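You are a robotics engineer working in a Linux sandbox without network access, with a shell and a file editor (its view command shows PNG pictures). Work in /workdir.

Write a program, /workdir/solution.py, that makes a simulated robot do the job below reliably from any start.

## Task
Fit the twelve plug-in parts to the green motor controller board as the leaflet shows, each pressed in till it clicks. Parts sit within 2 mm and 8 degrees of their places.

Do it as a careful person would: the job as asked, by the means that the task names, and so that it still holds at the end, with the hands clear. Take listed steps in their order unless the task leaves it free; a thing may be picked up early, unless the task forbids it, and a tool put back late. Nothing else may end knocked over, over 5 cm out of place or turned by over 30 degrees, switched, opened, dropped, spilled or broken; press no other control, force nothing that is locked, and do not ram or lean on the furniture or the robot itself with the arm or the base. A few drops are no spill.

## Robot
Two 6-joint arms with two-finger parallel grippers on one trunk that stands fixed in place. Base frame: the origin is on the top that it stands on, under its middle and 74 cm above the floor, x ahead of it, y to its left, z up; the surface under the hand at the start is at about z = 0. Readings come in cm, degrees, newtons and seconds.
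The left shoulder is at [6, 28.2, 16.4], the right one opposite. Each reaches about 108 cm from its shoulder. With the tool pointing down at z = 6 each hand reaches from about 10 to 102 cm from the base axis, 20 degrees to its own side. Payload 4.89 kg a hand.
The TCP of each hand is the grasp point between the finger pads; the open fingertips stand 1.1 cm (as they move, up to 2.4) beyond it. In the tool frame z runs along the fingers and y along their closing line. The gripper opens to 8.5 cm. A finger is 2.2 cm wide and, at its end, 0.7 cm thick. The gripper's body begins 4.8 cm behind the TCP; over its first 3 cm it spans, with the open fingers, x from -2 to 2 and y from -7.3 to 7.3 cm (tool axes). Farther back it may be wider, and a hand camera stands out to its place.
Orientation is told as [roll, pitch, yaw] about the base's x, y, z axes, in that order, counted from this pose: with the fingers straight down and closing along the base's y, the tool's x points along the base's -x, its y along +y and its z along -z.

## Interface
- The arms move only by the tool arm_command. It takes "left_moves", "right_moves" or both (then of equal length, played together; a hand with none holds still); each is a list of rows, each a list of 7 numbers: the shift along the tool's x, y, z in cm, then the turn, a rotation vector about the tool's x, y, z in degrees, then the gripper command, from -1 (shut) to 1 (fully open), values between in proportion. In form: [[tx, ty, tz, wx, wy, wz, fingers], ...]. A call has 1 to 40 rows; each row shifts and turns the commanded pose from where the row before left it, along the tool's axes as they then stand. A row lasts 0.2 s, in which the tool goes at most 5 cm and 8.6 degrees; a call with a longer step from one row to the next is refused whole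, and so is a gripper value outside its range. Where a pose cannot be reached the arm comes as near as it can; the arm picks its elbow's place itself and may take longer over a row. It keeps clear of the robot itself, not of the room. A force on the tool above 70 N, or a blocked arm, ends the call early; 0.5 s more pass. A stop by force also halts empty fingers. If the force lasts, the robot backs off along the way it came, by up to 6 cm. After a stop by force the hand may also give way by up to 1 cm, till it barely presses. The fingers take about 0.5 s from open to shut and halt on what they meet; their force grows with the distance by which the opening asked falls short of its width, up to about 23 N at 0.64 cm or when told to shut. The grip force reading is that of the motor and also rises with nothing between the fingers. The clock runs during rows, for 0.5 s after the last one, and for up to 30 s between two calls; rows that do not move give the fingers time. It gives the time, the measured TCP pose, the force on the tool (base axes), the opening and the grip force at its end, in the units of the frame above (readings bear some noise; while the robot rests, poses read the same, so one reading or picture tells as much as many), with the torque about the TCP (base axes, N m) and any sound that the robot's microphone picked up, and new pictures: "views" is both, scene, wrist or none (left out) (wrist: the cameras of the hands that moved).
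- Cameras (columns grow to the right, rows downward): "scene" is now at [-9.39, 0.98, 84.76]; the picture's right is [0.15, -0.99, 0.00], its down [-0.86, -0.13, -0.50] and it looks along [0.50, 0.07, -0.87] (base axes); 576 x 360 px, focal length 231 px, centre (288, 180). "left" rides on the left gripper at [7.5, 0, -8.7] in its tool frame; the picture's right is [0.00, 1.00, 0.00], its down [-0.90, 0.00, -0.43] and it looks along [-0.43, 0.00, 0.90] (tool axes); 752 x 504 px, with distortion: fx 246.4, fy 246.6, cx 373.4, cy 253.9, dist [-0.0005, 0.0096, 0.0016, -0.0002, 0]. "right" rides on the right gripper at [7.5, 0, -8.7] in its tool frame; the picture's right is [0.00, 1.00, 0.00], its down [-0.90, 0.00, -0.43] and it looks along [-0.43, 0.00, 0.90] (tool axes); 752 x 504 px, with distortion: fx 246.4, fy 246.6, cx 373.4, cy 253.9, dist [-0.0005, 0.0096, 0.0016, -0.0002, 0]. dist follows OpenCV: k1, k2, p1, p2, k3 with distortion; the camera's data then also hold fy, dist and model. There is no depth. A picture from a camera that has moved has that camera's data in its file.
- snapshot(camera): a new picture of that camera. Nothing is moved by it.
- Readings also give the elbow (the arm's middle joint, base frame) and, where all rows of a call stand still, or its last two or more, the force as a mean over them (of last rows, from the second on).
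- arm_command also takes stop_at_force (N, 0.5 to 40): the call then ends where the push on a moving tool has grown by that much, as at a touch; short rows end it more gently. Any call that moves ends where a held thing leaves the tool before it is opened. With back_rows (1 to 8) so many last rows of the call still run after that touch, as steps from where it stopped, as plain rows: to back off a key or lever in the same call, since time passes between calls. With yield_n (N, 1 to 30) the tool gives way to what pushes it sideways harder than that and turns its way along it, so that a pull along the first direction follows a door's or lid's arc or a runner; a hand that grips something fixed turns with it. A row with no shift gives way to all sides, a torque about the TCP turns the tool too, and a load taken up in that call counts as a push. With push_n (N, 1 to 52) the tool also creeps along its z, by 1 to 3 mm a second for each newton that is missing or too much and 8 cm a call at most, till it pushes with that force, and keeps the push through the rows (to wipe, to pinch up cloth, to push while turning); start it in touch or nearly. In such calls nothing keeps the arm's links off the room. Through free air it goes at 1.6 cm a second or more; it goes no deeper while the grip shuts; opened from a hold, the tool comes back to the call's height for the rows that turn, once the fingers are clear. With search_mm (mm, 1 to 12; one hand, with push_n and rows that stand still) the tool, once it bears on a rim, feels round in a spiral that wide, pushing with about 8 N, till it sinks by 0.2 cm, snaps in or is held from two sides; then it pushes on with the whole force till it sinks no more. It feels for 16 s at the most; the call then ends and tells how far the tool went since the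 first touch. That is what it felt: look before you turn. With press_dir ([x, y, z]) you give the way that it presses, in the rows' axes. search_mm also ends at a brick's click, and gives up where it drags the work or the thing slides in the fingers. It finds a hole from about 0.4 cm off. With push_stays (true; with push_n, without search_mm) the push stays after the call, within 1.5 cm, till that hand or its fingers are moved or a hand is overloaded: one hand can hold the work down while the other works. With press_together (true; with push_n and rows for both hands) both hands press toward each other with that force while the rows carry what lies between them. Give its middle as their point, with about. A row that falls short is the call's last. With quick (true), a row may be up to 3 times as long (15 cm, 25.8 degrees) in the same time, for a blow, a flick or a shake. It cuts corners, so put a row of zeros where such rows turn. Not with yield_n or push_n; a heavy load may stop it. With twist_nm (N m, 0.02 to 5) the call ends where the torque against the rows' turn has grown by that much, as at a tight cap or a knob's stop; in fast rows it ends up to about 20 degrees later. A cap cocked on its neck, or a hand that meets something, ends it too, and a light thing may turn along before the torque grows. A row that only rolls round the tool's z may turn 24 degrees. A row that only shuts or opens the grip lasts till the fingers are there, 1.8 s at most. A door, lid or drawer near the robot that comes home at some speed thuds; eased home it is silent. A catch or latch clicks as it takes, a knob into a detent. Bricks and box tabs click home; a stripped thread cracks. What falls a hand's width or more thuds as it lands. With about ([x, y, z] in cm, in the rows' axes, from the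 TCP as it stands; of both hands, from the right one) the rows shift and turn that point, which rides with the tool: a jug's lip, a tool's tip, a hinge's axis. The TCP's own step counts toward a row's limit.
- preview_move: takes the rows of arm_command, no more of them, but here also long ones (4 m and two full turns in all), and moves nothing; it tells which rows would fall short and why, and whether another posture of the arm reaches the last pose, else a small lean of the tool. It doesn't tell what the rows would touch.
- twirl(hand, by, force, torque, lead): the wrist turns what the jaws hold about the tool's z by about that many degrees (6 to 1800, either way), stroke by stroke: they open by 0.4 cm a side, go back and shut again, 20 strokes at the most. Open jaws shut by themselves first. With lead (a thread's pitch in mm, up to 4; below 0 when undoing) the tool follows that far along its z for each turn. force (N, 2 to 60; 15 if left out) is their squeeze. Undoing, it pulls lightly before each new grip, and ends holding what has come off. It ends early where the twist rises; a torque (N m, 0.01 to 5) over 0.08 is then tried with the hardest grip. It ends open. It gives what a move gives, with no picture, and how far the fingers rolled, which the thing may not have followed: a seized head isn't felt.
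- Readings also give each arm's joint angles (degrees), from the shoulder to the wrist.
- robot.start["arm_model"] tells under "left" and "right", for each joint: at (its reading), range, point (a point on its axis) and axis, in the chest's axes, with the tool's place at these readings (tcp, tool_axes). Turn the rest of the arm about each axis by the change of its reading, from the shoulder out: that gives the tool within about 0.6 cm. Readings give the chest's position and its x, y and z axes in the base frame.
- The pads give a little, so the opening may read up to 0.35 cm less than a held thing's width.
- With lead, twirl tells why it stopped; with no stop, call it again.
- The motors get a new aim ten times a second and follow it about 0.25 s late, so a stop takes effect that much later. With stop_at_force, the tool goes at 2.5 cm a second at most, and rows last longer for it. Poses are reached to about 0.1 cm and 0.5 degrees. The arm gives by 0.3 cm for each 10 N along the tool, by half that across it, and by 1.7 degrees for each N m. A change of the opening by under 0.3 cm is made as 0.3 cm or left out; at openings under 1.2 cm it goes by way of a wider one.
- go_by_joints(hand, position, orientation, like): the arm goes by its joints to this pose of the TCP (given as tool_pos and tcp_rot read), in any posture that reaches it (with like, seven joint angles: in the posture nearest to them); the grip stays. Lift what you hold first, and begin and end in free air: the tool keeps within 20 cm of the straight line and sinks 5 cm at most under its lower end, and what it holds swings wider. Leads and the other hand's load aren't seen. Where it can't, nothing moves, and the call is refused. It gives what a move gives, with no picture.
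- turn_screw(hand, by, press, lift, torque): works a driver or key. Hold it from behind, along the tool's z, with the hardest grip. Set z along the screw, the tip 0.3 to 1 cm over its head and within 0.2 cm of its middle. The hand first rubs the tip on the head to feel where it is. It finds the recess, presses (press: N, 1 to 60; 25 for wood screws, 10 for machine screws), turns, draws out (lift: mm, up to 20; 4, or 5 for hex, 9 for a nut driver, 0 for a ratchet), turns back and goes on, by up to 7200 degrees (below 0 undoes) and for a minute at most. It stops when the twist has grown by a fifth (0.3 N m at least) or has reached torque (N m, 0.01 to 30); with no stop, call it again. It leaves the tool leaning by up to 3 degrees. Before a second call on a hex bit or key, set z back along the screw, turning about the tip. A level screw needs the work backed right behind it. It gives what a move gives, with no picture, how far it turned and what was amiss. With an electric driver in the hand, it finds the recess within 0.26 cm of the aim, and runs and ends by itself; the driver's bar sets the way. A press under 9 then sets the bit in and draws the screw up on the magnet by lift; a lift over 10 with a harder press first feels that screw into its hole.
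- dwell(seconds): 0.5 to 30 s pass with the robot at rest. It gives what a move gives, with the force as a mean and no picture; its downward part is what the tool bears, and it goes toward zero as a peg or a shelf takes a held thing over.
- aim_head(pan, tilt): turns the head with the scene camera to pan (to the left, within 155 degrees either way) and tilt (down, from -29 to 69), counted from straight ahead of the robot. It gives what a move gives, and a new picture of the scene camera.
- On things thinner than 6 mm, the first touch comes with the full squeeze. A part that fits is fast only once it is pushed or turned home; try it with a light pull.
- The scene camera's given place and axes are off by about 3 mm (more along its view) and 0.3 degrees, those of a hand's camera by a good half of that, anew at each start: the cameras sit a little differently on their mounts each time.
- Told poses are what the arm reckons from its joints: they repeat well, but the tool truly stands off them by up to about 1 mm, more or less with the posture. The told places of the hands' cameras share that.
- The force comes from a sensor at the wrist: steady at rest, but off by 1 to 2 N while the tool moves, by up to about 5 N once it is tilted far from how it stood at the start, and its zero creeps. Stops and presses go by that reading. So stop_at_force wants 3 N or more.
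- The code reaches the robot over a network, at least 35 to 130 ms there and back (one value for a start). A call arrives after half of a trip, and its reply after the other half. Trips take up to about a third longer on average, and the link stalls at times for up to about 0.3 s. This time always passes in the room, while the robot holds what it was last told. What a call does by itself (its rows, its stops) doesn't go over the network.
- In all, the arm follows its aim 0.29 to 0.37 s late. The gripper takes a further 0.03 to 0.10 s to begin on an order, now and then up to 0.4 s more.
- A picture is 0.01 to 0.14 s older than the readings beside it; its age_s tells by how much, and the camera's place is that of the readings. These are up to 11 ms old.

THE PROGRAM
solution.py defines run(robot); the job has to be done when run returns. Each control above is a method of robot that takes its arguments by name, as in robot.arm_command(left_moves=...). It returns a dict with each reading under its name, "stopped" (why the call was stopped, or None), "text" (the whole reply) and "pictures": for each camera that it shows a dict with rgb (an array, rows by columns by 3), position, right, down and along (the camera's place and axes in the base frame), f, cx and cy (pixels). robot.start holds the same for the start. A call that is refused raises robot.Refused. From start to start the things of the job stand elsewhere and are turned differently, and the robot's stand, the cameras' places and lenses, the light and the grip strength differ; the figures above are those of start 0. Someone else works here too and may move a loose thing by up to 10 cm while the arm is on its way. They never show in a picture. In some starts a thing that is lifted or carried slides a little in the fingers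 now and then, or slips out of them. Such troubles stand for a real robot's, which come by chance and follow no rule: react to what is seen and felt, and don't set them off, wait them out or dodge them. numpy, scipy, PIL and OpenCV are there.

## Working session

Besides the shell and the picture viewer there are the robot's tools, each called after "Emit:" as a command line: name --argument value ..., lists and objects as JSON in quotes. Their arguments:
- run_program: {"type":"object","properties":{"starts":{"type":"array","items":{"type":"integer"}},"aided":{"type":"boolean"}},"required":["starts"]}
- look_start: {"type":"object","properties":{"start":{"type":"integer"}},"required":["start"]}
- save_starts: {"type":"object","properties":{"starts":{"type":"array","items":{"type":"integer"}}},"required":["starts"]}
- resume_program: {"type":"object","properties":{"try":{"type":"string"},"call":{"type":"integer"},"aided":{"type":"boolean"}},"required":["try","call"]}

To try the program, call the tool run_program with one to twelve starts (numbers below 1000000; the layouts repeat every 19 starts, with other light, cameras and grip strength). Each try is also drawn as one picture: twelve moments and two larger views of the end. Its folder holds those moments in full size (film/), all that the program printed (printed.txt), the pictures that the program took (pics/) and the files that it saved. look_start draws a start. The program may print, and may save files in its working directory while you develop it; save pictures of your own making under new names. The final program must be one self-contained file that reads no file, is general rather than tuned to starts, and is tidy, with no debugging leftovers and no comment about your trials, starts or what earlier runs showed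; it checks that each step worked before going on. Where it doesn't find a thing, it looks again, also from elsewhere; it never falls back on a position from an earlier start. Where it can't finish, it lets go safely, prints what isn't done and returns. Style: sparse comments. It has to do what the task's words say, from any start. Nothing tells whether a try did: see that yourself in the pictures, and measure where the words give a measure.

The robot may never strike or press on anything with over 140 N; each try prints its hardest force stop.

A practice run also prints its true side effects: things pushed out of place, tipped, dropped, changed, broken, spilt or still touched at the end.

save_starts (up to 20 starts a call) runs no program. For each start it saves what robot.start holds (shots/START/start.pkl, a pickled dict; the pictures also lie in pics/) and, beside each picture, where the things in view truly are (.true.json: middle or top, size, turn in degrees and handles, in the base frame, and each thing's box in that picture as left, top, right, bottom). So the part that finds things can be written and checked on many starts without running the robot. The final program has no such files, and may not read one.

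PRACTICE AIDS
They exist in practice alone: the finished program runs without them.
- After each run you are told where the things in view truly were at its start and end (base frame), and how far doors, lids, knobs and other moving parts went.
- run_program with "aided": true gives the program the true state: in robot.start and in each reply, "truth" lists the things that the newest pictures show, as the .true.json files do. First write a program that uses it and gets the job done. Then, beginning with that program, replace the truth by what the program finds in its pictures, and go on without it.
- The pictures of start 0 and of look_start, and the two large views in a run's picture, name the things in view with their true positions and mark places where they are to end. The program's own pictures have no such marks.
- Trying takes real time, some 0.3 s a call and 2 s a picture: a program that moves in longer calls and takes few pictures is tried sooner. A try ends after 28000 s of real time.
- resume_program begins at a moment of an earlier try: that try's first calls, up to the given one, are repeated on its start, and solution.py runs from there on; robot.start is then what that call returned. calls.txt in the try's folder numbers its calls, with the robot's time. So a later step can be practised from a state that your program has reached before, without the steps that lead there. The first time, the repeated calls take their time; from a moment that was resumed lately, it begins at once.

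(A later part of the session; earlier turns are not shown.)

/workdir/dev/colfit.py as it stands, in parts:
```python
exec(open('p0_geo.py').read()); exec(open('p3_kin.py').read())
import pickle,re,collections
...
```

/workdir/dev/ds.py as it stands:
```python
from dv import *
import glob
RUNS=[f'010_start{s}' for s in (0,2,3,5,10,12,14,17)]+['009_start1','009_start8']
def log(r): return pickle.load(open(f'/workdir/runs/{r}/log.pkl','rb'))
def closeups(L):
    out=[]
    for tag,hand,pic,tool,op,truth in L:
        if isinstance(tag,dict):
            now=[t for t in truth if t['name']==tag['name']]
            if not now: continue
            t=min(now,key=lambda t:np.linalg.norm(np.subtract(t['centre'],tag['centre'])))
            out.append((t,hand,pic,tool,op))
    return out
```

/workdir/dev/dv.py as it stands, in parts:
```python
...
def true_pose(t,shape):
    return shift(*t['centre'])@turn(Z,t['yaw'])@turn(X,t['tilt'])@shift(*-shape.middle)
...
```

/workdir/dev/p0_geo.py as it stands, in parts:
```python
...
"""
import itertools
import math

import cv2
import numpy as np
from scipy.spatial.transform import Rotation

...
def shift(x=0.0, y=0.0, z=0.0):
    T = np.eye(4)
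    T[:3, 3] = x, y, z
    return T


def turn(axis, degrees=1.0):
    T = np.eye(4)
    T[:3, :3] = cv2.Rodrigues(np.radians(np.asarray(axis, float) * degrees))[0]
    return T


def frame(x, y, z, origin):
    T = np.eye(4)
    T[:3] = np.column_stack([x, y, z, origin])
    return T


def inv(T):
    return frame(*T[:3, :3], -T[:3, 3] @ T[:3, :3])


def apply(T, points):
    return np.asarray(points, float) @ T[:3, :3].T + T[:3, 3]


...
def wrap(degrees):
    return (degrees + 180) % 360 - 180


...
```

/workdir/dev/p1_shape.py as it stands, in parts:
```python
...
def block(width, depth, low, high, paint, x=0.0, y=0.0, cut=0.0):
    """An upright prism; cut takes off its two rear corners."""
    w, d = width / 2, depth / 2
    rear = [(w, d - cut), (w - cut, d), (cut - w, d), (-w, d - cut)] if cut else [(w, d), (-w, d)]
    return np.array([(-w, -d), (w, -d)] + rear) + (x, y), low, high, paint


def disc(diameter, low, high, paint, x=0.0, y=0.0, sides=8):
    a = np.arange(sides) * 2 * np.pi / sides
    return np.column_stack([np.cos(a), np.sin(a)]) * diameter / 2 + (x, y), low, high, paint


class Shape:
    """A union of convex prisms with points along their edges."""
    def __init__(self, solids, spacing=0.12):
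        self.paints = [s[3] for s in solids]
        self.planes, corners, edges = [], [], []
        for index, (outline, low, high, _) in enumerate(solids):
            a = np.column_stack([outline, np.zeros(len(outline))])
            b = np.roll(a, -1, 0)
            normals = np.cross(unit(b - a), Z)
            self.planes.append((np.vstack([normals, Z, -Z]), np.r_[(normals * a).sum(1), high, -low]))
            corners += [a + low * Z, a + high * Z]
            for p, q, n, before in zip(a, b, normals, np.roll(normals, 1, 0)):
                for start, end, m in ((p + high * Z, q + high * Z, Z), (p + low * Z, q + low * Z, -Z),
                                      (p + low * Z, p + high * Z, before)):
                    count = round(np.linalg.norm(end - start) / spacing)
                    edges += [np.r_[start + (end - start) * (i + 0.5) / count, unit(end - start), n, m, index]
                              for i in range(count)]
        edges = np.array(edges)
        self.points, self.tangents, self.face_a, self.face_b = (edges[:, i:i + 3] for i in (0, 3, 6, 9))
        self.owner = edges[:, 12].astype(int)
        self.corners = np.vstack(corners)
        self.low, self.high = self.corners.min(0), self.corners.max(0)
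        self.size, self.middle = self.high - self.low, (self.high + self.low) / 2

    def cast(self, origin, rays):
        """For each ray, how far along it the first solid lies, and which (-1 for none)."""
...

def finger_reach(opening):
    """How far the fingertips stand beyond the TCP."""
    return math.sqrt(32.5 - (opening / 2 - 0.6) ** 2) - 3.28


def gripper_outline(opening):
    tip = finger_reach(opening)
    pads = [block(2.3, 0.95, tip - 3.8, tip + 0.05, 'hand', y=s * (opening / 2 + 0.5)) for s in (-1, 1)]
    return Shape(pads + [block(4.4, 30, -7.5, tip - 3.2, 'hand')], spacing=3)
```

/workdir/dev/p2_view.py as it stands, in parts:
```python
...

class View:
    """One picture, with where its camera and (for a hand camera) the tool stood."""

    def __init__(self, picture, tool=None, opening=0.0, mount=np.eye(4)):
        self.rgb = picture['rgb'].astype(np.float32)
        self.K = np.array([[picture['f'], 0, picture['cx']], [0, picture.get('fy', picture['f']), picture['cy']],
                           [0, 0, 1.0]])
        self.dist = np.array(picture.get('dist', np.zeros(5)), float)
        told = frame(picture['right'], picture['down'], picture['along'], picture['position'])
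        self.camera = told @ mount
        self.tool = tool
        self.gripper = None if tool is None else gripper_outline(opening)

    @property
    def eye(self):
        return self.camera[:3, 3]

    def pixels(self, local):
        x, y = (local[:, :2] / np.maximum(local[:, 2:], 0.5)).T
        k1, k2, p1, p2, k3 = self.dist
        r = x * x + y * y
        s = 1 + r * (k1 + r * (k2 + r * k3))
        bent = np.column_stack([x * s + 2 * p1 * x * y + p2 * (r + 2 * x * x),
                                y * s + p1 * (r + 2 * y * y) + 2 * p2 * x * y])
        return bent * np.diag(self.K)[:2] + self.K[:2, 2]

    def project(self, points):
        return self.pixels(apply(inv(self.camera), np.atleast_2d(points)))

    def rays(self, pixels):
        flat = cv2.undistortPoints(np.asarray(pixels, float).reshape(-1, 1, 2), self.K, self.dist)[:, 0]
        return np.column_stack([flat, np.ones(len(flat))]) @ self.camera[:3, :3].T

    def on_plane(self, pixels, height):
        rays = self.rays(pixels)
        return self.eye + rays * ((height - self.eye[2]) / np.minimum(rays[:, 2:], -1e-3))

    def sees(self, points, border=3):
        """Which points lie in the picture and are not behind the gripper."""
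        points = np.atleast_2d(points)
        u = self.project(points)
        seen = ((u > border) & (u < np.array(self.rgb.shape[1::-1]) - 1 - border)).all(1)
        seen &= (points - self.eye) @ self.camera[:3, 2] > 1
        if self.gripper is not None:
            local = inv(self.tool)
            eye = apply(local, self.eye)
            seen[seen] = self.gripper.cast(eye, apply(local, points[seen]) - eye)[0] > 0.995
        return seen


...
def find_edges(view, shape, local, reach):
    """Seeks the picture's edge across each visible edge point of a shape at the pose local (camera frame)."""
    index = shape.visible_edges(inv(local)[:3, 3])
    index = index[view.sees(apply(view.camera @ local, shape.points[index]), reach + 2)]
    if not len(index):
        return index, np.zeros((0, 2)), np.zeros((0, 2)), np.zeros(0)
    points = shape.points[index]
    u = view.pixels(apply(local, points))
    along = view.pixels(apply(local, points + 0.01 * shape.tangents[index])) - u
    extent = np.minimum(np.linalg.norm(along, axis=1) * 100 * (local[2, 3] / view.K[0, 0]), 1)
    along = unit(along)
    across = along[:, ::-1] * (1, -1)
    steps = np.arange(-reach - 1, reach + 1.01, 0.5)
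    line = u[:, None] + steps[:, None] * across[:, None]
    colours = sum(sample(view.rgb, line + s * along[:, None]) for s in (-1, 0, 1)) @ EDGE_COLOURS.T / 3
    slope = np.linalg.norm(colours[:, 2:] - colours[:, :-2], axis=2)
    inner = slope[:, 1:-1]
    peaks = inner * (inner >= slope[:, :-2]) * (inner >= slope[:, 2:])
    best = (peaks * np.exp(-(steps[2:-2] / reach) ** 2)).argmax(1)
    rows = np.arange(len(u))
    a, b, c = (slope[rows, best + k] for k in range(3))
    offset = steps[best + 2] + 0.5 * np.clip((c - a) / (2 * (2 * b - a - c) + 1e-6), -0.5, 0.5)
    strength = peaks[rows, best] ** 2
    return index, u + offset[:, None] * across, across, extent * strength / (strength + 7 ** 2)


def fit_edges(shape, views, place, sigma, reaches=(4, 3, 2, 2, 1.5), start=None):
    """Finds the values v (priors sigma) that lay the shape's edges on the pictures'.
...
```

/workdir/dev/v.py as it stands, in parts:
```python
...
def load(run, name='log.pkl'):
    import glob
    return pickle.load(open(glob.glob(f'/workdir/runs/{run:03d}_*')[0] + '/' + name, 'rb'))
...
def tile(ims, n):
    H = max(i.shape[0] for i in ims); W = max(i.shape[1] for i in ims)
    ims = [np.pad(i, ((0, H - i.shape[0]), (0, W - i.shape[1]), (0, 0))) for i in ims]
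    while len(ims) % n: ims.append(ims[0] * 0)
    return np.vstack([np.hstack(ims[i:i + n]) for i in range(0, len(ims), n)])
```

View /workdir/pics/a.png

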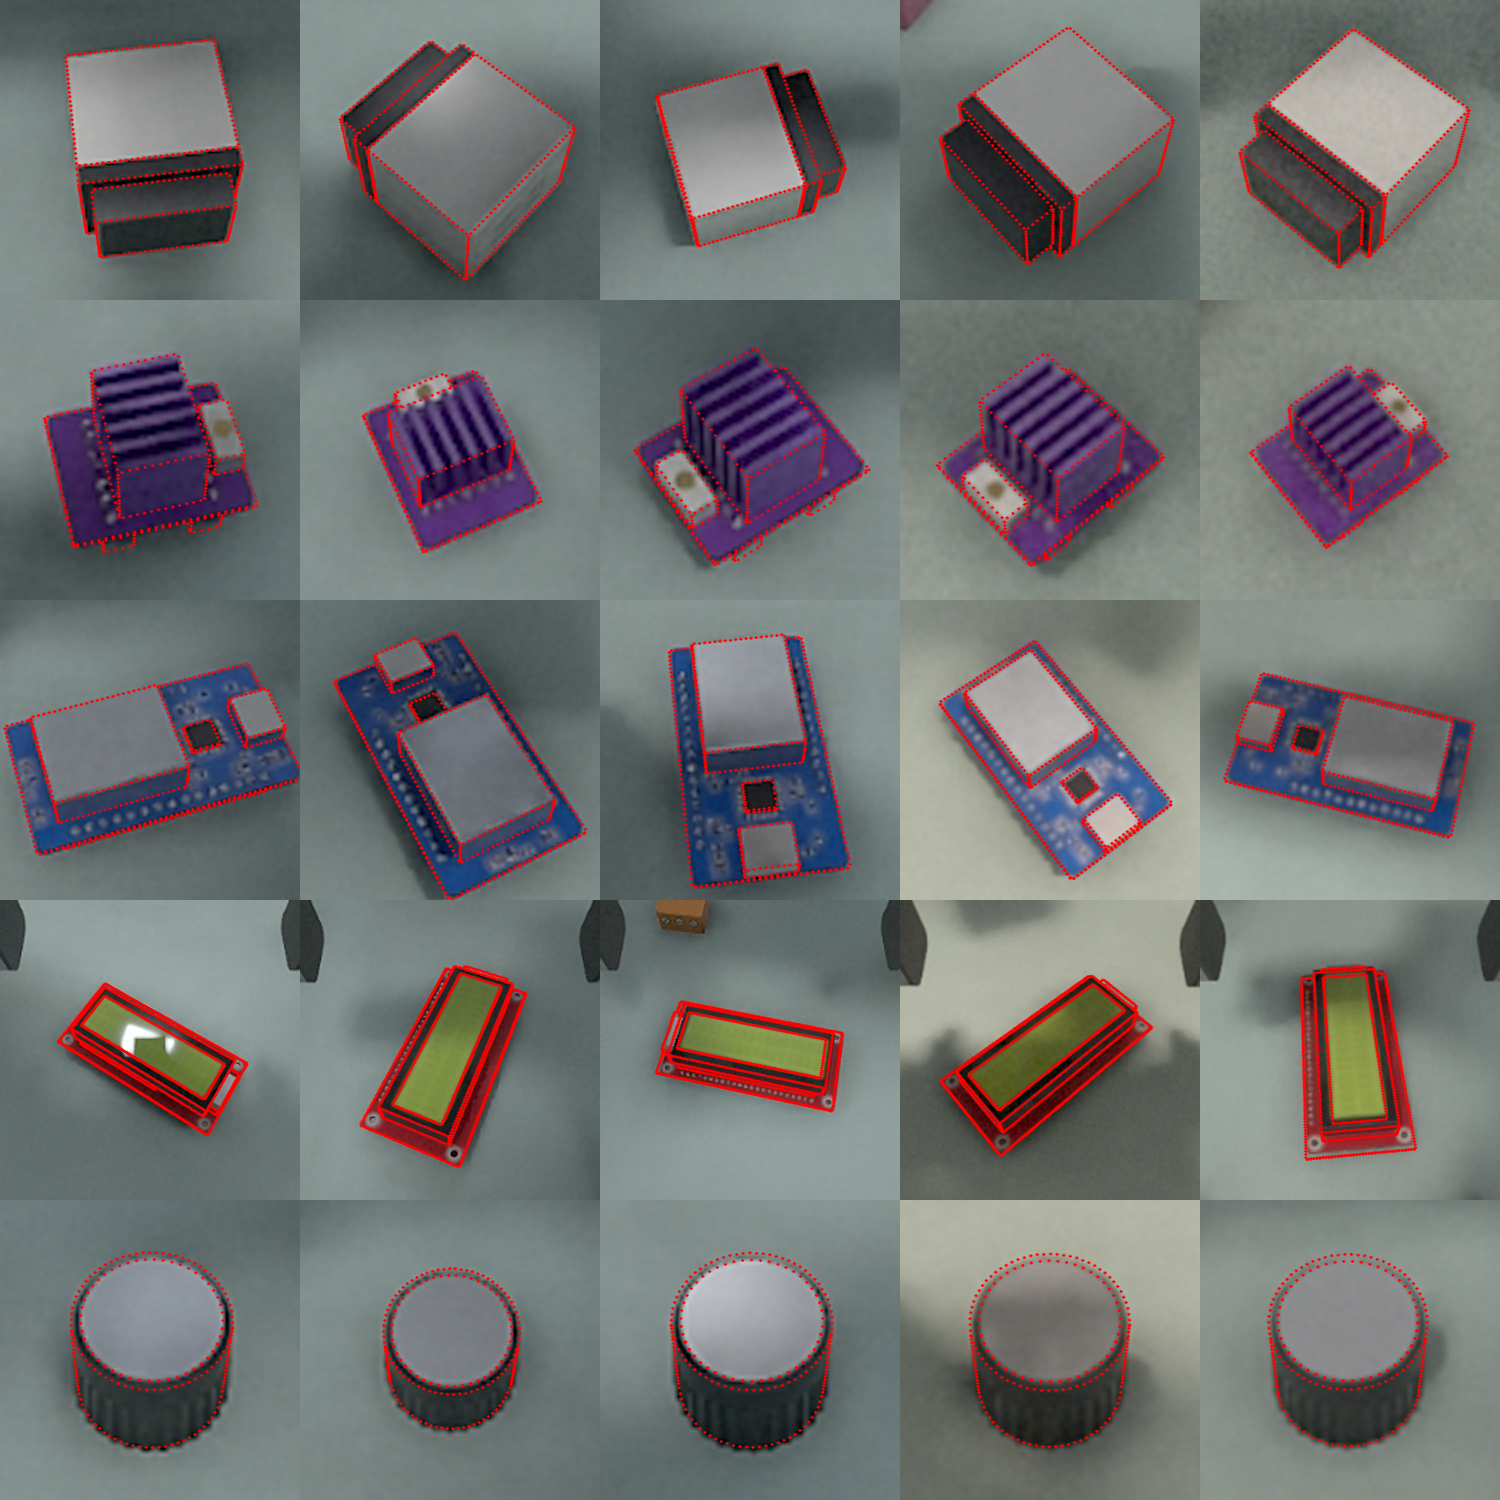

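```bash
cd /workdir/dev; cat > p5_parts.py <<'E'

# ---------------------------------------------------------------- the board and its parts

PCB, RIM, SEAT, PLUG = 2.19, 2.98, 2.4, 0.66
BOARD = Shape([
    block(23, 15, PCB - 0.16, PCB, 'board'),
    *[block(width, 1.44, PCB, RIM, 'socket', x, 5.6, 0.43) for x, width in ((-7.8, 3.39), (-3, 2.62), (1, 1.85))],
    *[block(1.82, 1.56, PCB, RIM, 'socket', x, 5.6) for x in (5.2, 9)],
    *[block(2.83, 2.02, PCB, RIM, 'socket', x, 0.8) for x in (4.6, 9)],
    *[block(2.22, 0.87, PCB, RIM, 'socket', x, y, 0.31) for x in (-9, -5) for y in (1.45, 0.15)],
    block(0.74, 4.43, PCB, RIM, 'socket', -1.34, 0.6), block(0.74, 3.63, PCB, RIM, 'socket', 0.46, 1.0),
    block(6.42, 0.74, PCB, RIM, 'socket', -5.6, -3.35), block(4.34, 0.74, PCB, RIM, 'socket', -6.56, -5.75),
    block(1.41, 1.41, PCB, 2.89, 'socket', 3.4, -4.8), disc(0.6, 2.89, 4.3, 'socket', 3.4, -4.8, 12)], spacing=0.2)


def terminal(poles, paint):
    width = 0.76 * poles + 0.16
    places = 0.76 * (np.arange(poles) - (poles - 1) / 2)
    return [block(width, 1.39, PLUG, 2.08, paint), block(width - 0.24, 0.98, 0, PLUG, paint, cut=0.3),
            *[disc(0.5, 2.08, 2.09, 'metal', x, 0.1, 6) for x in places],
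            *[block(0.5, 0.01, 0.95, 1.5, 'black', x, -0.7) for x in places]]


def fuse(paint):
    return [block(1.51, 1.29, PLUG, 2.18, paint), block(1.41, 1.13, 0, PLUG, paint),
            block(1.13, 0.86, 2.18, 2.19, 'label')]


RELAY = [block(2.8, 2.11, 0.96, 3.33, 'white'), block(2.8, 2.11, 0.63, 0.96, 'black'),
         block(2.4, 1.6, 0, 0.63, 'black')]
DRIVER = [block(2.1, 2.6, 0.7, 0.82, 'purple'), block(1.6, 1.21, 0.82, 2.12, 'purple'),
          block(0.92, 0.42, 0.82, 1.24, 'label', y=-1.06),
          *[block(1.8, 0.45, 0, 0.7, 'black', y=y) for y in (-0.65, 0.65)]]
PROCESSOR = [block(2.71, 5, 0.72, 0.82, 'blue'), block(1.8, 2.4, 0.82, 1.6, 'metal', y=0.8),
             block(0.9, 0.76, 0.82, 1.18, 'metal', y=-2.09), block(0.55, 0.55, 0.82, 0.92, 'black', y=-1),
             block(0.33, 4, 0, 0.72, 'black', -0.9), block(0.33, 3.2, 0, 0.72, 'black', 0.9, 0.4)]
DISPLAY = [block(7.62, 3.62, 0.7, 0.8, 'red'), block(6.6, 2.46, 0.8, 1.68, 'black'),
           block(6.04, 1.74, 1.68, 1.69, 'screen'), block(0.42, 1.84, 0.8, 1.38, 'label', 3.5),
           block(6, 0.33, 0, 0.7, 'black', y=1.2), block(3.95, 0.33, 0, 0.7, 'black', -0.96, -1.2)]
KNOB = [disc(2.2, 0, 1.66, 'black', sides=24), disc(1.92, 1.66, 1.8, 'metal', sides=24)]
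SOLIDS = dict(green=terminal(4,'green'),orange=terminal(3,'orange'),grey=terminal(2,'grey'),pink=fuse('pink'),yellow=fuse('yellow'),relay=RELAY,driver=DRIVER,processor=PROCESSOR,display=DISPLAY,knob=KNOB)
E
cat > col.py <<'E'
from dv import *
exec(open('p5_parts.py').read())
def feats(rgb):
    r,g,b=np.moveaxis(np.log(cv2.GaussianBlur(rgb,(0,0),.7)+6),2,0)
    return np.dstack([r-g,b-g,(r+2*g+b)/4])
def relative(view):
    f=feats(view.rgb); s=cv2.resize(f,None,fx=.25,fy=.25,interpolation=cv2.INTER_AREA)
    H,W=s.shape[:2]; u=np.stack(np.meshgrid(np.arange(W),np.arange(H)),-1).reshape(-1,2)*4+1.5
    P=view.on_plane(u,0); ok=(view.sees(P)&(np.linalg.norm(P-view.eye,axis=1)<45)).reshape(H,W)
    c=np.median(s[ok][:,:2],0)
    for sg in (.08,.05,.04):
        w=ok*np.exp(-((s[...,:2]-c)**2).sum(2)/2/sg**2); c=(s[...,:2]*w[...,None]).sum((0,1))/w.sum()
    mean=(s*w[...,None]).sum((0,1))/w.sum(); w=w.astype(np.float32)
    bg=(cv2.GaussianBlur(s*w[...,None],(0,0),6)+.01*mean)/(cv2.GaussianBlur(w,(0,0),6)[...,None]+.01)
    return f-cv2.resize(bg,f.shape[1::-1]),mean
if __name__=='__main__':
  D={}; POS={}; TM=[]
  for k in SOLIDS:
    s=Shape(SOLIDS[k],.1); POS[k]=[]
    for r,_,t,vs in pickle.load(open(f'inst_{k}.pkl','rb')):
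        t=dict(t); t['centre']=[*t['centre'][:2],s.size[1 if t['tilt'] else 2]/2]; T0=true_pose(t,s)
        ws=[View(*a) for a in vs]
        pose=lambda v:shift(*v[:2])@T0@shift(*s.middle)@turn(T0[2,:3],v[2])@shift(*-s.middle)
        v,sup=fit_edges(s,ws,lambda v,i:inv(ws[i].camera@shift(*v[3+3*i:6+3*i]))@pose(v),[.06,.06,.6]+[.03]*3*len(ws),(3,2,2))
        POS[k].append(pose(v))
        for i,w in enumerate(ws):
            w.camera=w.camera@shift(*v[3+3*i:6+3*i]); f,m=relative(w); TM.append((r,m))
            c=w.project(apply(pose(v),s.corners)); lo=np.maximum(c.min(0)-14,0).astype(int); hi=np.minimum(c.max(0)+14,[751,503]).astype(int)
            u=np.stack(np.meshgrid(np.arange(lo[0],hi[0]),np.arange(lo[1],hi[1])),-1); sh=u.shape[:2]; u=u.reshape(-1,2)
            if not len(u): continue
            L=inv(pose(v)); which=s.cast(apply(L,w.eye),w.rays(u)@L[:3,:3].T)[1]; vis=w.sees(w.on_plane(u,.5))
            names=np.array(s.paints+['mat'])[which]
            for p in set(names):
                m=cv2.erode(((names==p)&vis).reshape(sh).astype(np.uint8),np.ones((3,3))).ravel()>0
                x=f[u[m,1],u[m,0]]; D.setdefault((p,k),[]).append(x[np.random.permutation(len(x))[:300]])
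  pickle.dump((D,POS,TM),open('col.pkl','wb'))
E
time python col.py; cat > t.py <<'E'
import pickle,numpy as np,cv2
D,POS,TM=pickle.load(open('col.pkl','rb'))
for r in sorted({r for r,m in TM}):
    m=np.array([m for q,m in TM if q==r]); print(r,np.percentile(m,[0,50,100],axis=0).T.round(2).tolist())
P={}
for (p,k),x in D.items(): P.setdefault(p,[]).append(np.vstack(x))
A=np.full((900,900,3),255,np.uint8); B=np.full((900,600,3),255,np.uint8)
col=dict(green=(0,160,0),orange=(0,120,255),grey=(130,130,130),pink=(200,120,255),yellow=(0,210,220),white=(255,200,100),black=(0,0,0),purple=(160,0,130),blue=(255,60,0),red=(0,0,200),screen=(0,190,140),metal=(200,200,0),label=(255,0,255),mat=(120,200,120))
for p,x in P.items():
    x=np.vstack(x); print(p,len(x),np.percentile(x,[5,50,95],axis=0).T.round(2).tolist())
    for a,b,l in x[np.random.permutation(len(x))[:2500]]:
        cv2.circle(A,(int(330+250*a),int(400-250*b)),1,col[p],-1)
        if p in('mat','grey','white','black','metal','label'): cv2.circle(B,(int(250+500*(a+b)/2),int(350-250*l)),1,col[p],-1)
cv2.imwrite('../pics/a.png',np.hstack([A,B]))
E
python t.py
```

```text
009_start1 [[-0.11, -0.1, -0.07], [-0.12, -0.1, -0.09], [4.47, 4.69, 4.94]]
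009_start8 [[-0.1, -0.08, -0.08], [-0.11, -0.1, -0.09], [4.05, 4.45, 4.67]]
010_start0 [[-0.19, -0.17, -0.14], [-0.04, -0.02, -0.01], [4.21, 4.47, 4.61]]
010_start10 [[-0.12, -0.11, -0.08], [-0.08, -0.07, -0.06], [4.26, 4.62, 4.8]]
010_start12 [[-0.2, -0.18, -0.13], [-0.11, -0.08, -0.07], [4.04, 4.46, 4.65]]
010_start14 [[-0.17, -0.16, -0.15], [-0.06, -0.05, -0.05], [4.05, 4.38, 4.58]]
010_start17 [[-0.07, -0.05, -0.02], [-0.13, -0.12, -0.11], [4.06, 4.48, 4.67]]
010_start2 [[-0.17, -0.11, -0.09], [-0.11, -0.09, -0.04], [4.18, 4.48, 4.67]]
010_start3 [[-0.13, -0.1, -0.06], [-0.11, -0.09, -0.08], [3.99, 4.51, 4.75]]
010_start5 [[-0.07, -0.04, 0.03], [-0.15, -0.14, -0.11], [4.49, 4.82, 5.02]]
mat 108000 [[-0.02, 0.0, 0.03], [-0.02, -0.0, 0.02], [-0.38, -0.0, 0.15]]
green 9000 [[-0.68, -0.58, -0.34], [-0.57, -0.5, -0.31], [-0.82, -0.2, 0.05]]
metal 17868 [[0.0, 0.1, 0.14], [0.05, 0.09, 0.27], [-0.63, 0.08, 0.66]]
orange 9000 [[0.54, 0.72, 0.79], [-0.99, -0.7, -0.28], [-0.76, -0.26, 0.01]]
grey 9000 [[0.03, 0.1, 0.12], [0.04, 0.08, 0.09], [-0.48, 0.13, 0.37]]
pink 9000 [[0.51, 0.69, 0.76], [0.19, 0.3, 0.34], [-0.62, 0.06, 0.25]]
label 7973 [[0.1, 0.15, 0.67], [-0.22, 0.02, 0.1], [-0.89, 0.19, 0.46]]
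yellow 8420 [[0.2, 0.28, 0.31], [-1.59, -1.21, -0.57], [-0.7, -0.1, 0.14]]
black 35416 [[-0.04, 0.09, 0.38], [-0.15, 0.05, 0.14], [-1.77, -1.19, -0.59]]
white 18000 [[0.06, 0.13, 0.16], [-0.02, 0.02, 0.04], [-0.1, 0.43, 0.76]]
purple 18000 [[0.38, 0.6, 0.88], [0.59, 0.95, 1.3], [-1.59, -0.91, -0.29]]
blue 9000 [[-0.76, -0.2, 0.05], [0.34, 0.62, 0.91], [-1.12, -0.7, -0.26]]
red 8731 [[0.36, 1.41, 2.0], [-0.02, 0.08, 0.23], [-1.63, -1.21, -0.24]]
screen 8700 [[-0.07, -0.04, -0.01], [-1.15, -0.96, -0.62], [-0.72, -0.19, 0.15]]
real	0m16.649s
user	0m16.322s
sys	0m0.592s
```

View /workdir/pics/a.png

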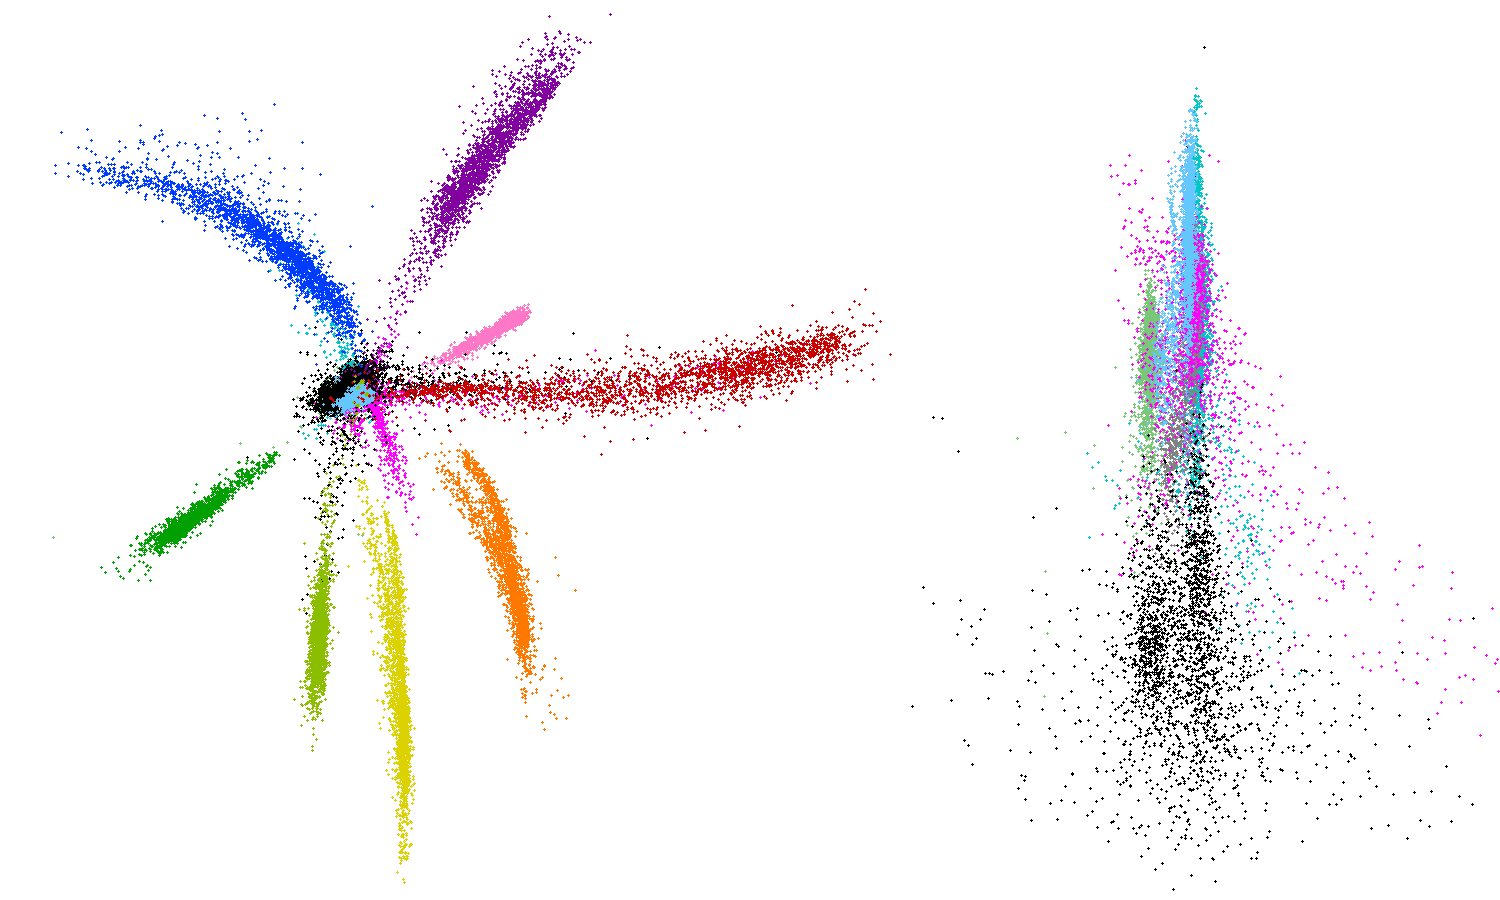

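```bash
cd /workdir/dev; python - <<'E'
s=open('p0_geo.py').read()
s=s.replace("import itertools\nimport math\n","import functools\nimport itertools\nimport math\n").replace("from scipy.spatial.transform","from scipy.spatial import ConvexHull\nfrom scipy.spatial.transform")
s+='''

def lattice(*axes):
    return np.stack(np.meshgrid(*axes, indexing='ij'), -1).reshape(-1, len(axes))
'''
open('p0_geo.py','w').write(s)
s=open('p1_shape.py').read()
s=s.replace('''

def finger_reach(''','''
    def box(self, pose, pad=0.0):
        return pose @ shift(*self.middle), self.size / 2 + pad


def strikes(boxes, origin, rays):
    """Which rays meet any of the boxes, each given as (pose, half sizes)."""
    hit = np.zeros(len(rays), bool)
    for pose, half in boxes:
        start, slope = apply(inv(pose), origin)[:, None], pose[:3, :3].T @ rays.T + 1e-12
        a, b = (-half[:, None] - start) / slope, (half[:, None] - start) / slope
        hit |= np.maximum(np.minimum(a, b).max(0), 0) < np.maximum(a, b).min(0)
    return hit


def finger_reach(''')
s=s.replace("self.paints = [s[3] for s in solids]","self.solids = solids")
open('p1_shape.py','w').write(s)
s=open('p2_view.py').read()
s=s.replace('''class View:
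    """One picture, with where its camera and (for a hand camera) the tool stood."""

    def __init__(self, picture, tool=None, opening=0.0, mount=np.eye(4)):
        self.rgb = picture['rgb'].astype(np.float32)
        self.K = np.array([[picture['f'], 0, picture['cx']], [0, picture.get('fy', picture['f']), picture['cy']],
                           [0, 0, 1.0]])
        self.dist = np.array(picture.get('dist', np.zeros(5)), float)
        told = frame(picture['right'], picture['down'], picture['along'], picture['position'])
        self.camera = told @ mount
        self.tool = tool
        self.gripper = None if tool is None else gripper_outline(opening)
''','''@functools.lru_cache(maxsize=4)
def ray_map(width, height, fx, fy, cx, cy, *dist):
    K = np.array([[fx, 0, cx], [0, fy, cy], [0, 0, 1.0]])
    pixels = lattice(np.arange(height), np.arange(width))[:, None, ::-1].astype(float)
    flat = cv2.undistortPoints(pixels, K, np.array(dist)).reshape(height, width, 2)
    return np.dstack([flat, np.ones((height, width))])


class View:
    """One picture of a hand camera, with where the camera and the tool stood."""

    def __init__(self, picture, tool, opening, mount):
        self.rgb = picture['rgb'].astype(np.float32)
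        self.size = np.array(self.rgb.shape[1::-1])
        self.focal = np.array([picture['f'], picture.get('fy', picture['f'])])
        self.centre = np.array([picture['cx'], picture['cy']])
        self.dist = np.array(picture.get('dist', np.zeros(5)), float)
        self.lens = ray_map(*self.size, *self.focal, *self.centre, *self.dist)
        self.camera = frame(picture['right'], picture['down'], picture['along'], picture['position']) @ mount
        self.tool, self.gripper = tool, gripper_outline(opening)
        self.classes = self.clear = None
''')
s=s.replace("return bent * np.diag(self.K)[:2] + self.K[:2, 2]","return bent * self.focal + self.centre")
s=s.replace('''    def rays(self, pixels):
        flat = cv2.undistortPoints(np.asarray(pixels, float).reshape(-1, 1, 2), self.K, self.dist)[:, 0]
        return np.column_stack([flat, np.ones(len(flat))]) @ self.camera[:3, :3].T
''','''    def at(self, image, pixels):
        u = np.clip(np.rint(pixels).astype(int), 0, self.size - 1)
        return image[u[..., 1], u[..., 0]]

    def rays(self, pixels):
        return self.at(self.lens, pixels) @ self.camera[:3, :3].T
''')
s=s.replace('''        seen = ((u > border) & (u < np.array(self.rgb.shape[1::-1]) - 1 - border)).all(1)
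        seen &= (points - self.eye) @ self.camera[:3, 2] > 1
        if self.gripper is not None:
            local = inv(self.tool)
            eye = apply(local, self.eye)
            seen[seen] = self.gripper.cast(eye, apply(local, points[seen]) - eye)[0] > 0.995
''','''        seen = ((u > border) & (u < self.size - 1 - border)).all(1) & ((points - self.eye) @ self.camera[:3, 2] > 1)
        local = inv(self.tool)
        eye = apply(local, self.eye)
        seen[seen] = self.gripper.cast(eye, apply(local, points[seen]) - eye)[0] > 0.995
''')
s=s.replace("view.K[0, 0]","view.focal[0]")
s+='''
# ---------------------------------------------------------------- colours

# Colours are log(R/G) and log(B/G), counted from those of the mat nearby. NEUTRAL is where grey lies then.
NEUTRAL = np.array([0.11, 0.065], np.float32)
HUES = {'red': 1, 'pink': 22, 'purple': 61, 'blue': 118, 'green': -141, 'screen': -98, 'yellow': -82, 'orange': -50}
CLASSES = ['mat', 'shade', 'pale', 'dim', 'black', *HUES]
MAT, SHADE, PALE, DIM, BLACK = range(5)
HUE_CLASS = 5 + np.abs(wrap(np.arange(361)[:, None] - np.array(list(HUES.values())))).argmin(1)


def votes(paint):
    """How much each class of pixel speaks for this paint."""
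    if paint in HUES:
        return [-1, -1, -0.4, -0.4, -0.4] + [max(-0.7, 1 - abs(wrap(hue - HUES[paint])) / 25) for hue in HUES.values()]
    plain = {'black': [-1, -0.3, -0.6, 0.4, 1], 'label': [0, 0.3, 1, 1, 0]}.get(paint, [-0.8, -0.1, 1, 0.7, -0.3])
    return plain + [-0.7] * len(HUES)


def classify(view, boxes):
    """Sorts the view's pixels into CLASSES, and marks those that neither the gripper nor the boxes take up."""
    r, g, b = np.moveaxis(np.log(cv2.GaussianBlur(view.rgb, (0, 0), 0.7) + 6), 2, 0)
    colour = np.dstack([r - g, b - g, (r + 2 * g + b) / 4])
    small = cv2.resize(colour, tuple(view.size // 4), interpolation=cv2.INTER_AREA)
    pixels = 4 * lattice(*map(np.arange, small.shape[:2]))[:, ::-1] + 2
    table = view.on_plane(pixels, 0)
    clear = (view.sees(table, -2) & ~strikes(boxes, view.eye, view.rays(pixels))).reshape(small.shape[:2])
    near = clear & (np.linalg.norm((table - view.eye)[:, :2], axis=1) < 15 + view.eye[2]).reshape(clear.shape)

    tint = np.array([-0.13, -0.1])
    for spread in (0.1, 0.06, 0.04, 0.03, 0.03):
        weight = (near + 1e-4) * np.exp(-((small[..., :2] - tint) ** 2).sum(2) / (2 * spread ** 2)) + 1e-12
        mean = (small * weight[..., None]).sum((0, 1)) / weight.sum()
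        tint = mean[:2]
    weight = np.exp(-((small[..., :2] - tint) ** 2).sum(2) / 0.0032) * (small[..., 2] > mean[2] - 1.2)
    total = cv2.GaussianBlur(np.dstack([small * weight[..., None], weight]).astype(np.float32), (0, 0), 6)
    mat = (total[..., :3] + 0.01 * mean) / (total[..., 3:] + 0.01)
    colour -= cv2.resize(mat.astype(np.float32), tuple(view.size))

    light, chroma = colour[..., 2], colour[..., :2] - NEUTRAL
    greyness = colour[..., :2] @ NEUTRAL / (NEUTRAL @ NEUTRAL)
    strength, hue = cv2.cartToPolar(chroma[..., 0], chroma[..., 1], angleInDegrees=True)
    view.classes = np.select([strength > 0.28 + 0.1 * np.clip(-light - 0.5, 0, 1), light < -0.8,
                              (greyness > 0.45) & (light < -0.45), greyness > 0.45, light < -0.3],
                             [HUE_CLASS[hue.astype(int)], BLACK, DIM, PALE, SHADE], MAT).astype(np.uint8)
    view.clear = cv2.resize(clear.astype(np.uint8), tuple(view.size), interpolation=cv2.INTER_NEAREST) > 0
'''
open('p2_view.py','w').write(s)
s=open('dv.py').read()
s+='''
PAL=np.array([(150,170,150),(100,120,100),(255,255,255),(120,90,90),(0,0,0),(0,0,220),(200,130,255),(160,0,130),(255,80,0),(0,170,0),(0,200,150),(0,230,255),(0,120,255)],np.uint8)
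def show_classes(v):
    im=PAL[v.classes]; im[~v.clear]=im[~v.clear]//2+np.array([60,30,0],np.uint8); return cv2.rotate(im,cv2.ROTATE_180)
def show(v,g=.7): return cv2.rotate((255*(np.clip(v.rgb[:,:,::-1],0,255)/255.)**g).astype(np.uint8),cv2.ROTATE_180)
'''
open('dv.py','w').write(s)
E
cat > t.py <<'E'
from ds import *
import time
CAL=pickle.load(open('cal.pkl','rb')); ims=[]
for r,i in (('010_start10',3),('010_start5',1),('010_start17',2),('010_start12',9),('009_start1',8),('010_start2',10)):
    l=log(r)[i]; v=View(l[2],l[3],l[4],CAL[r][1][l[1]]); t0=time.time()
    classify(v,[(CAL[r][0]@shift(z=1.2),np.array([13.2,8.4,1.2]))]); print(time.time()-t0)
    ims+=[show_classes(v)]
cv2.imwrite('../pics/a.png',tile(ims,2))
E
python t.py
```

```text
0.04225754737854004
0.0439906120300293
0.047043561935424805
0.04475688934326172
0.03941822052001953
0.03828120231628418
```

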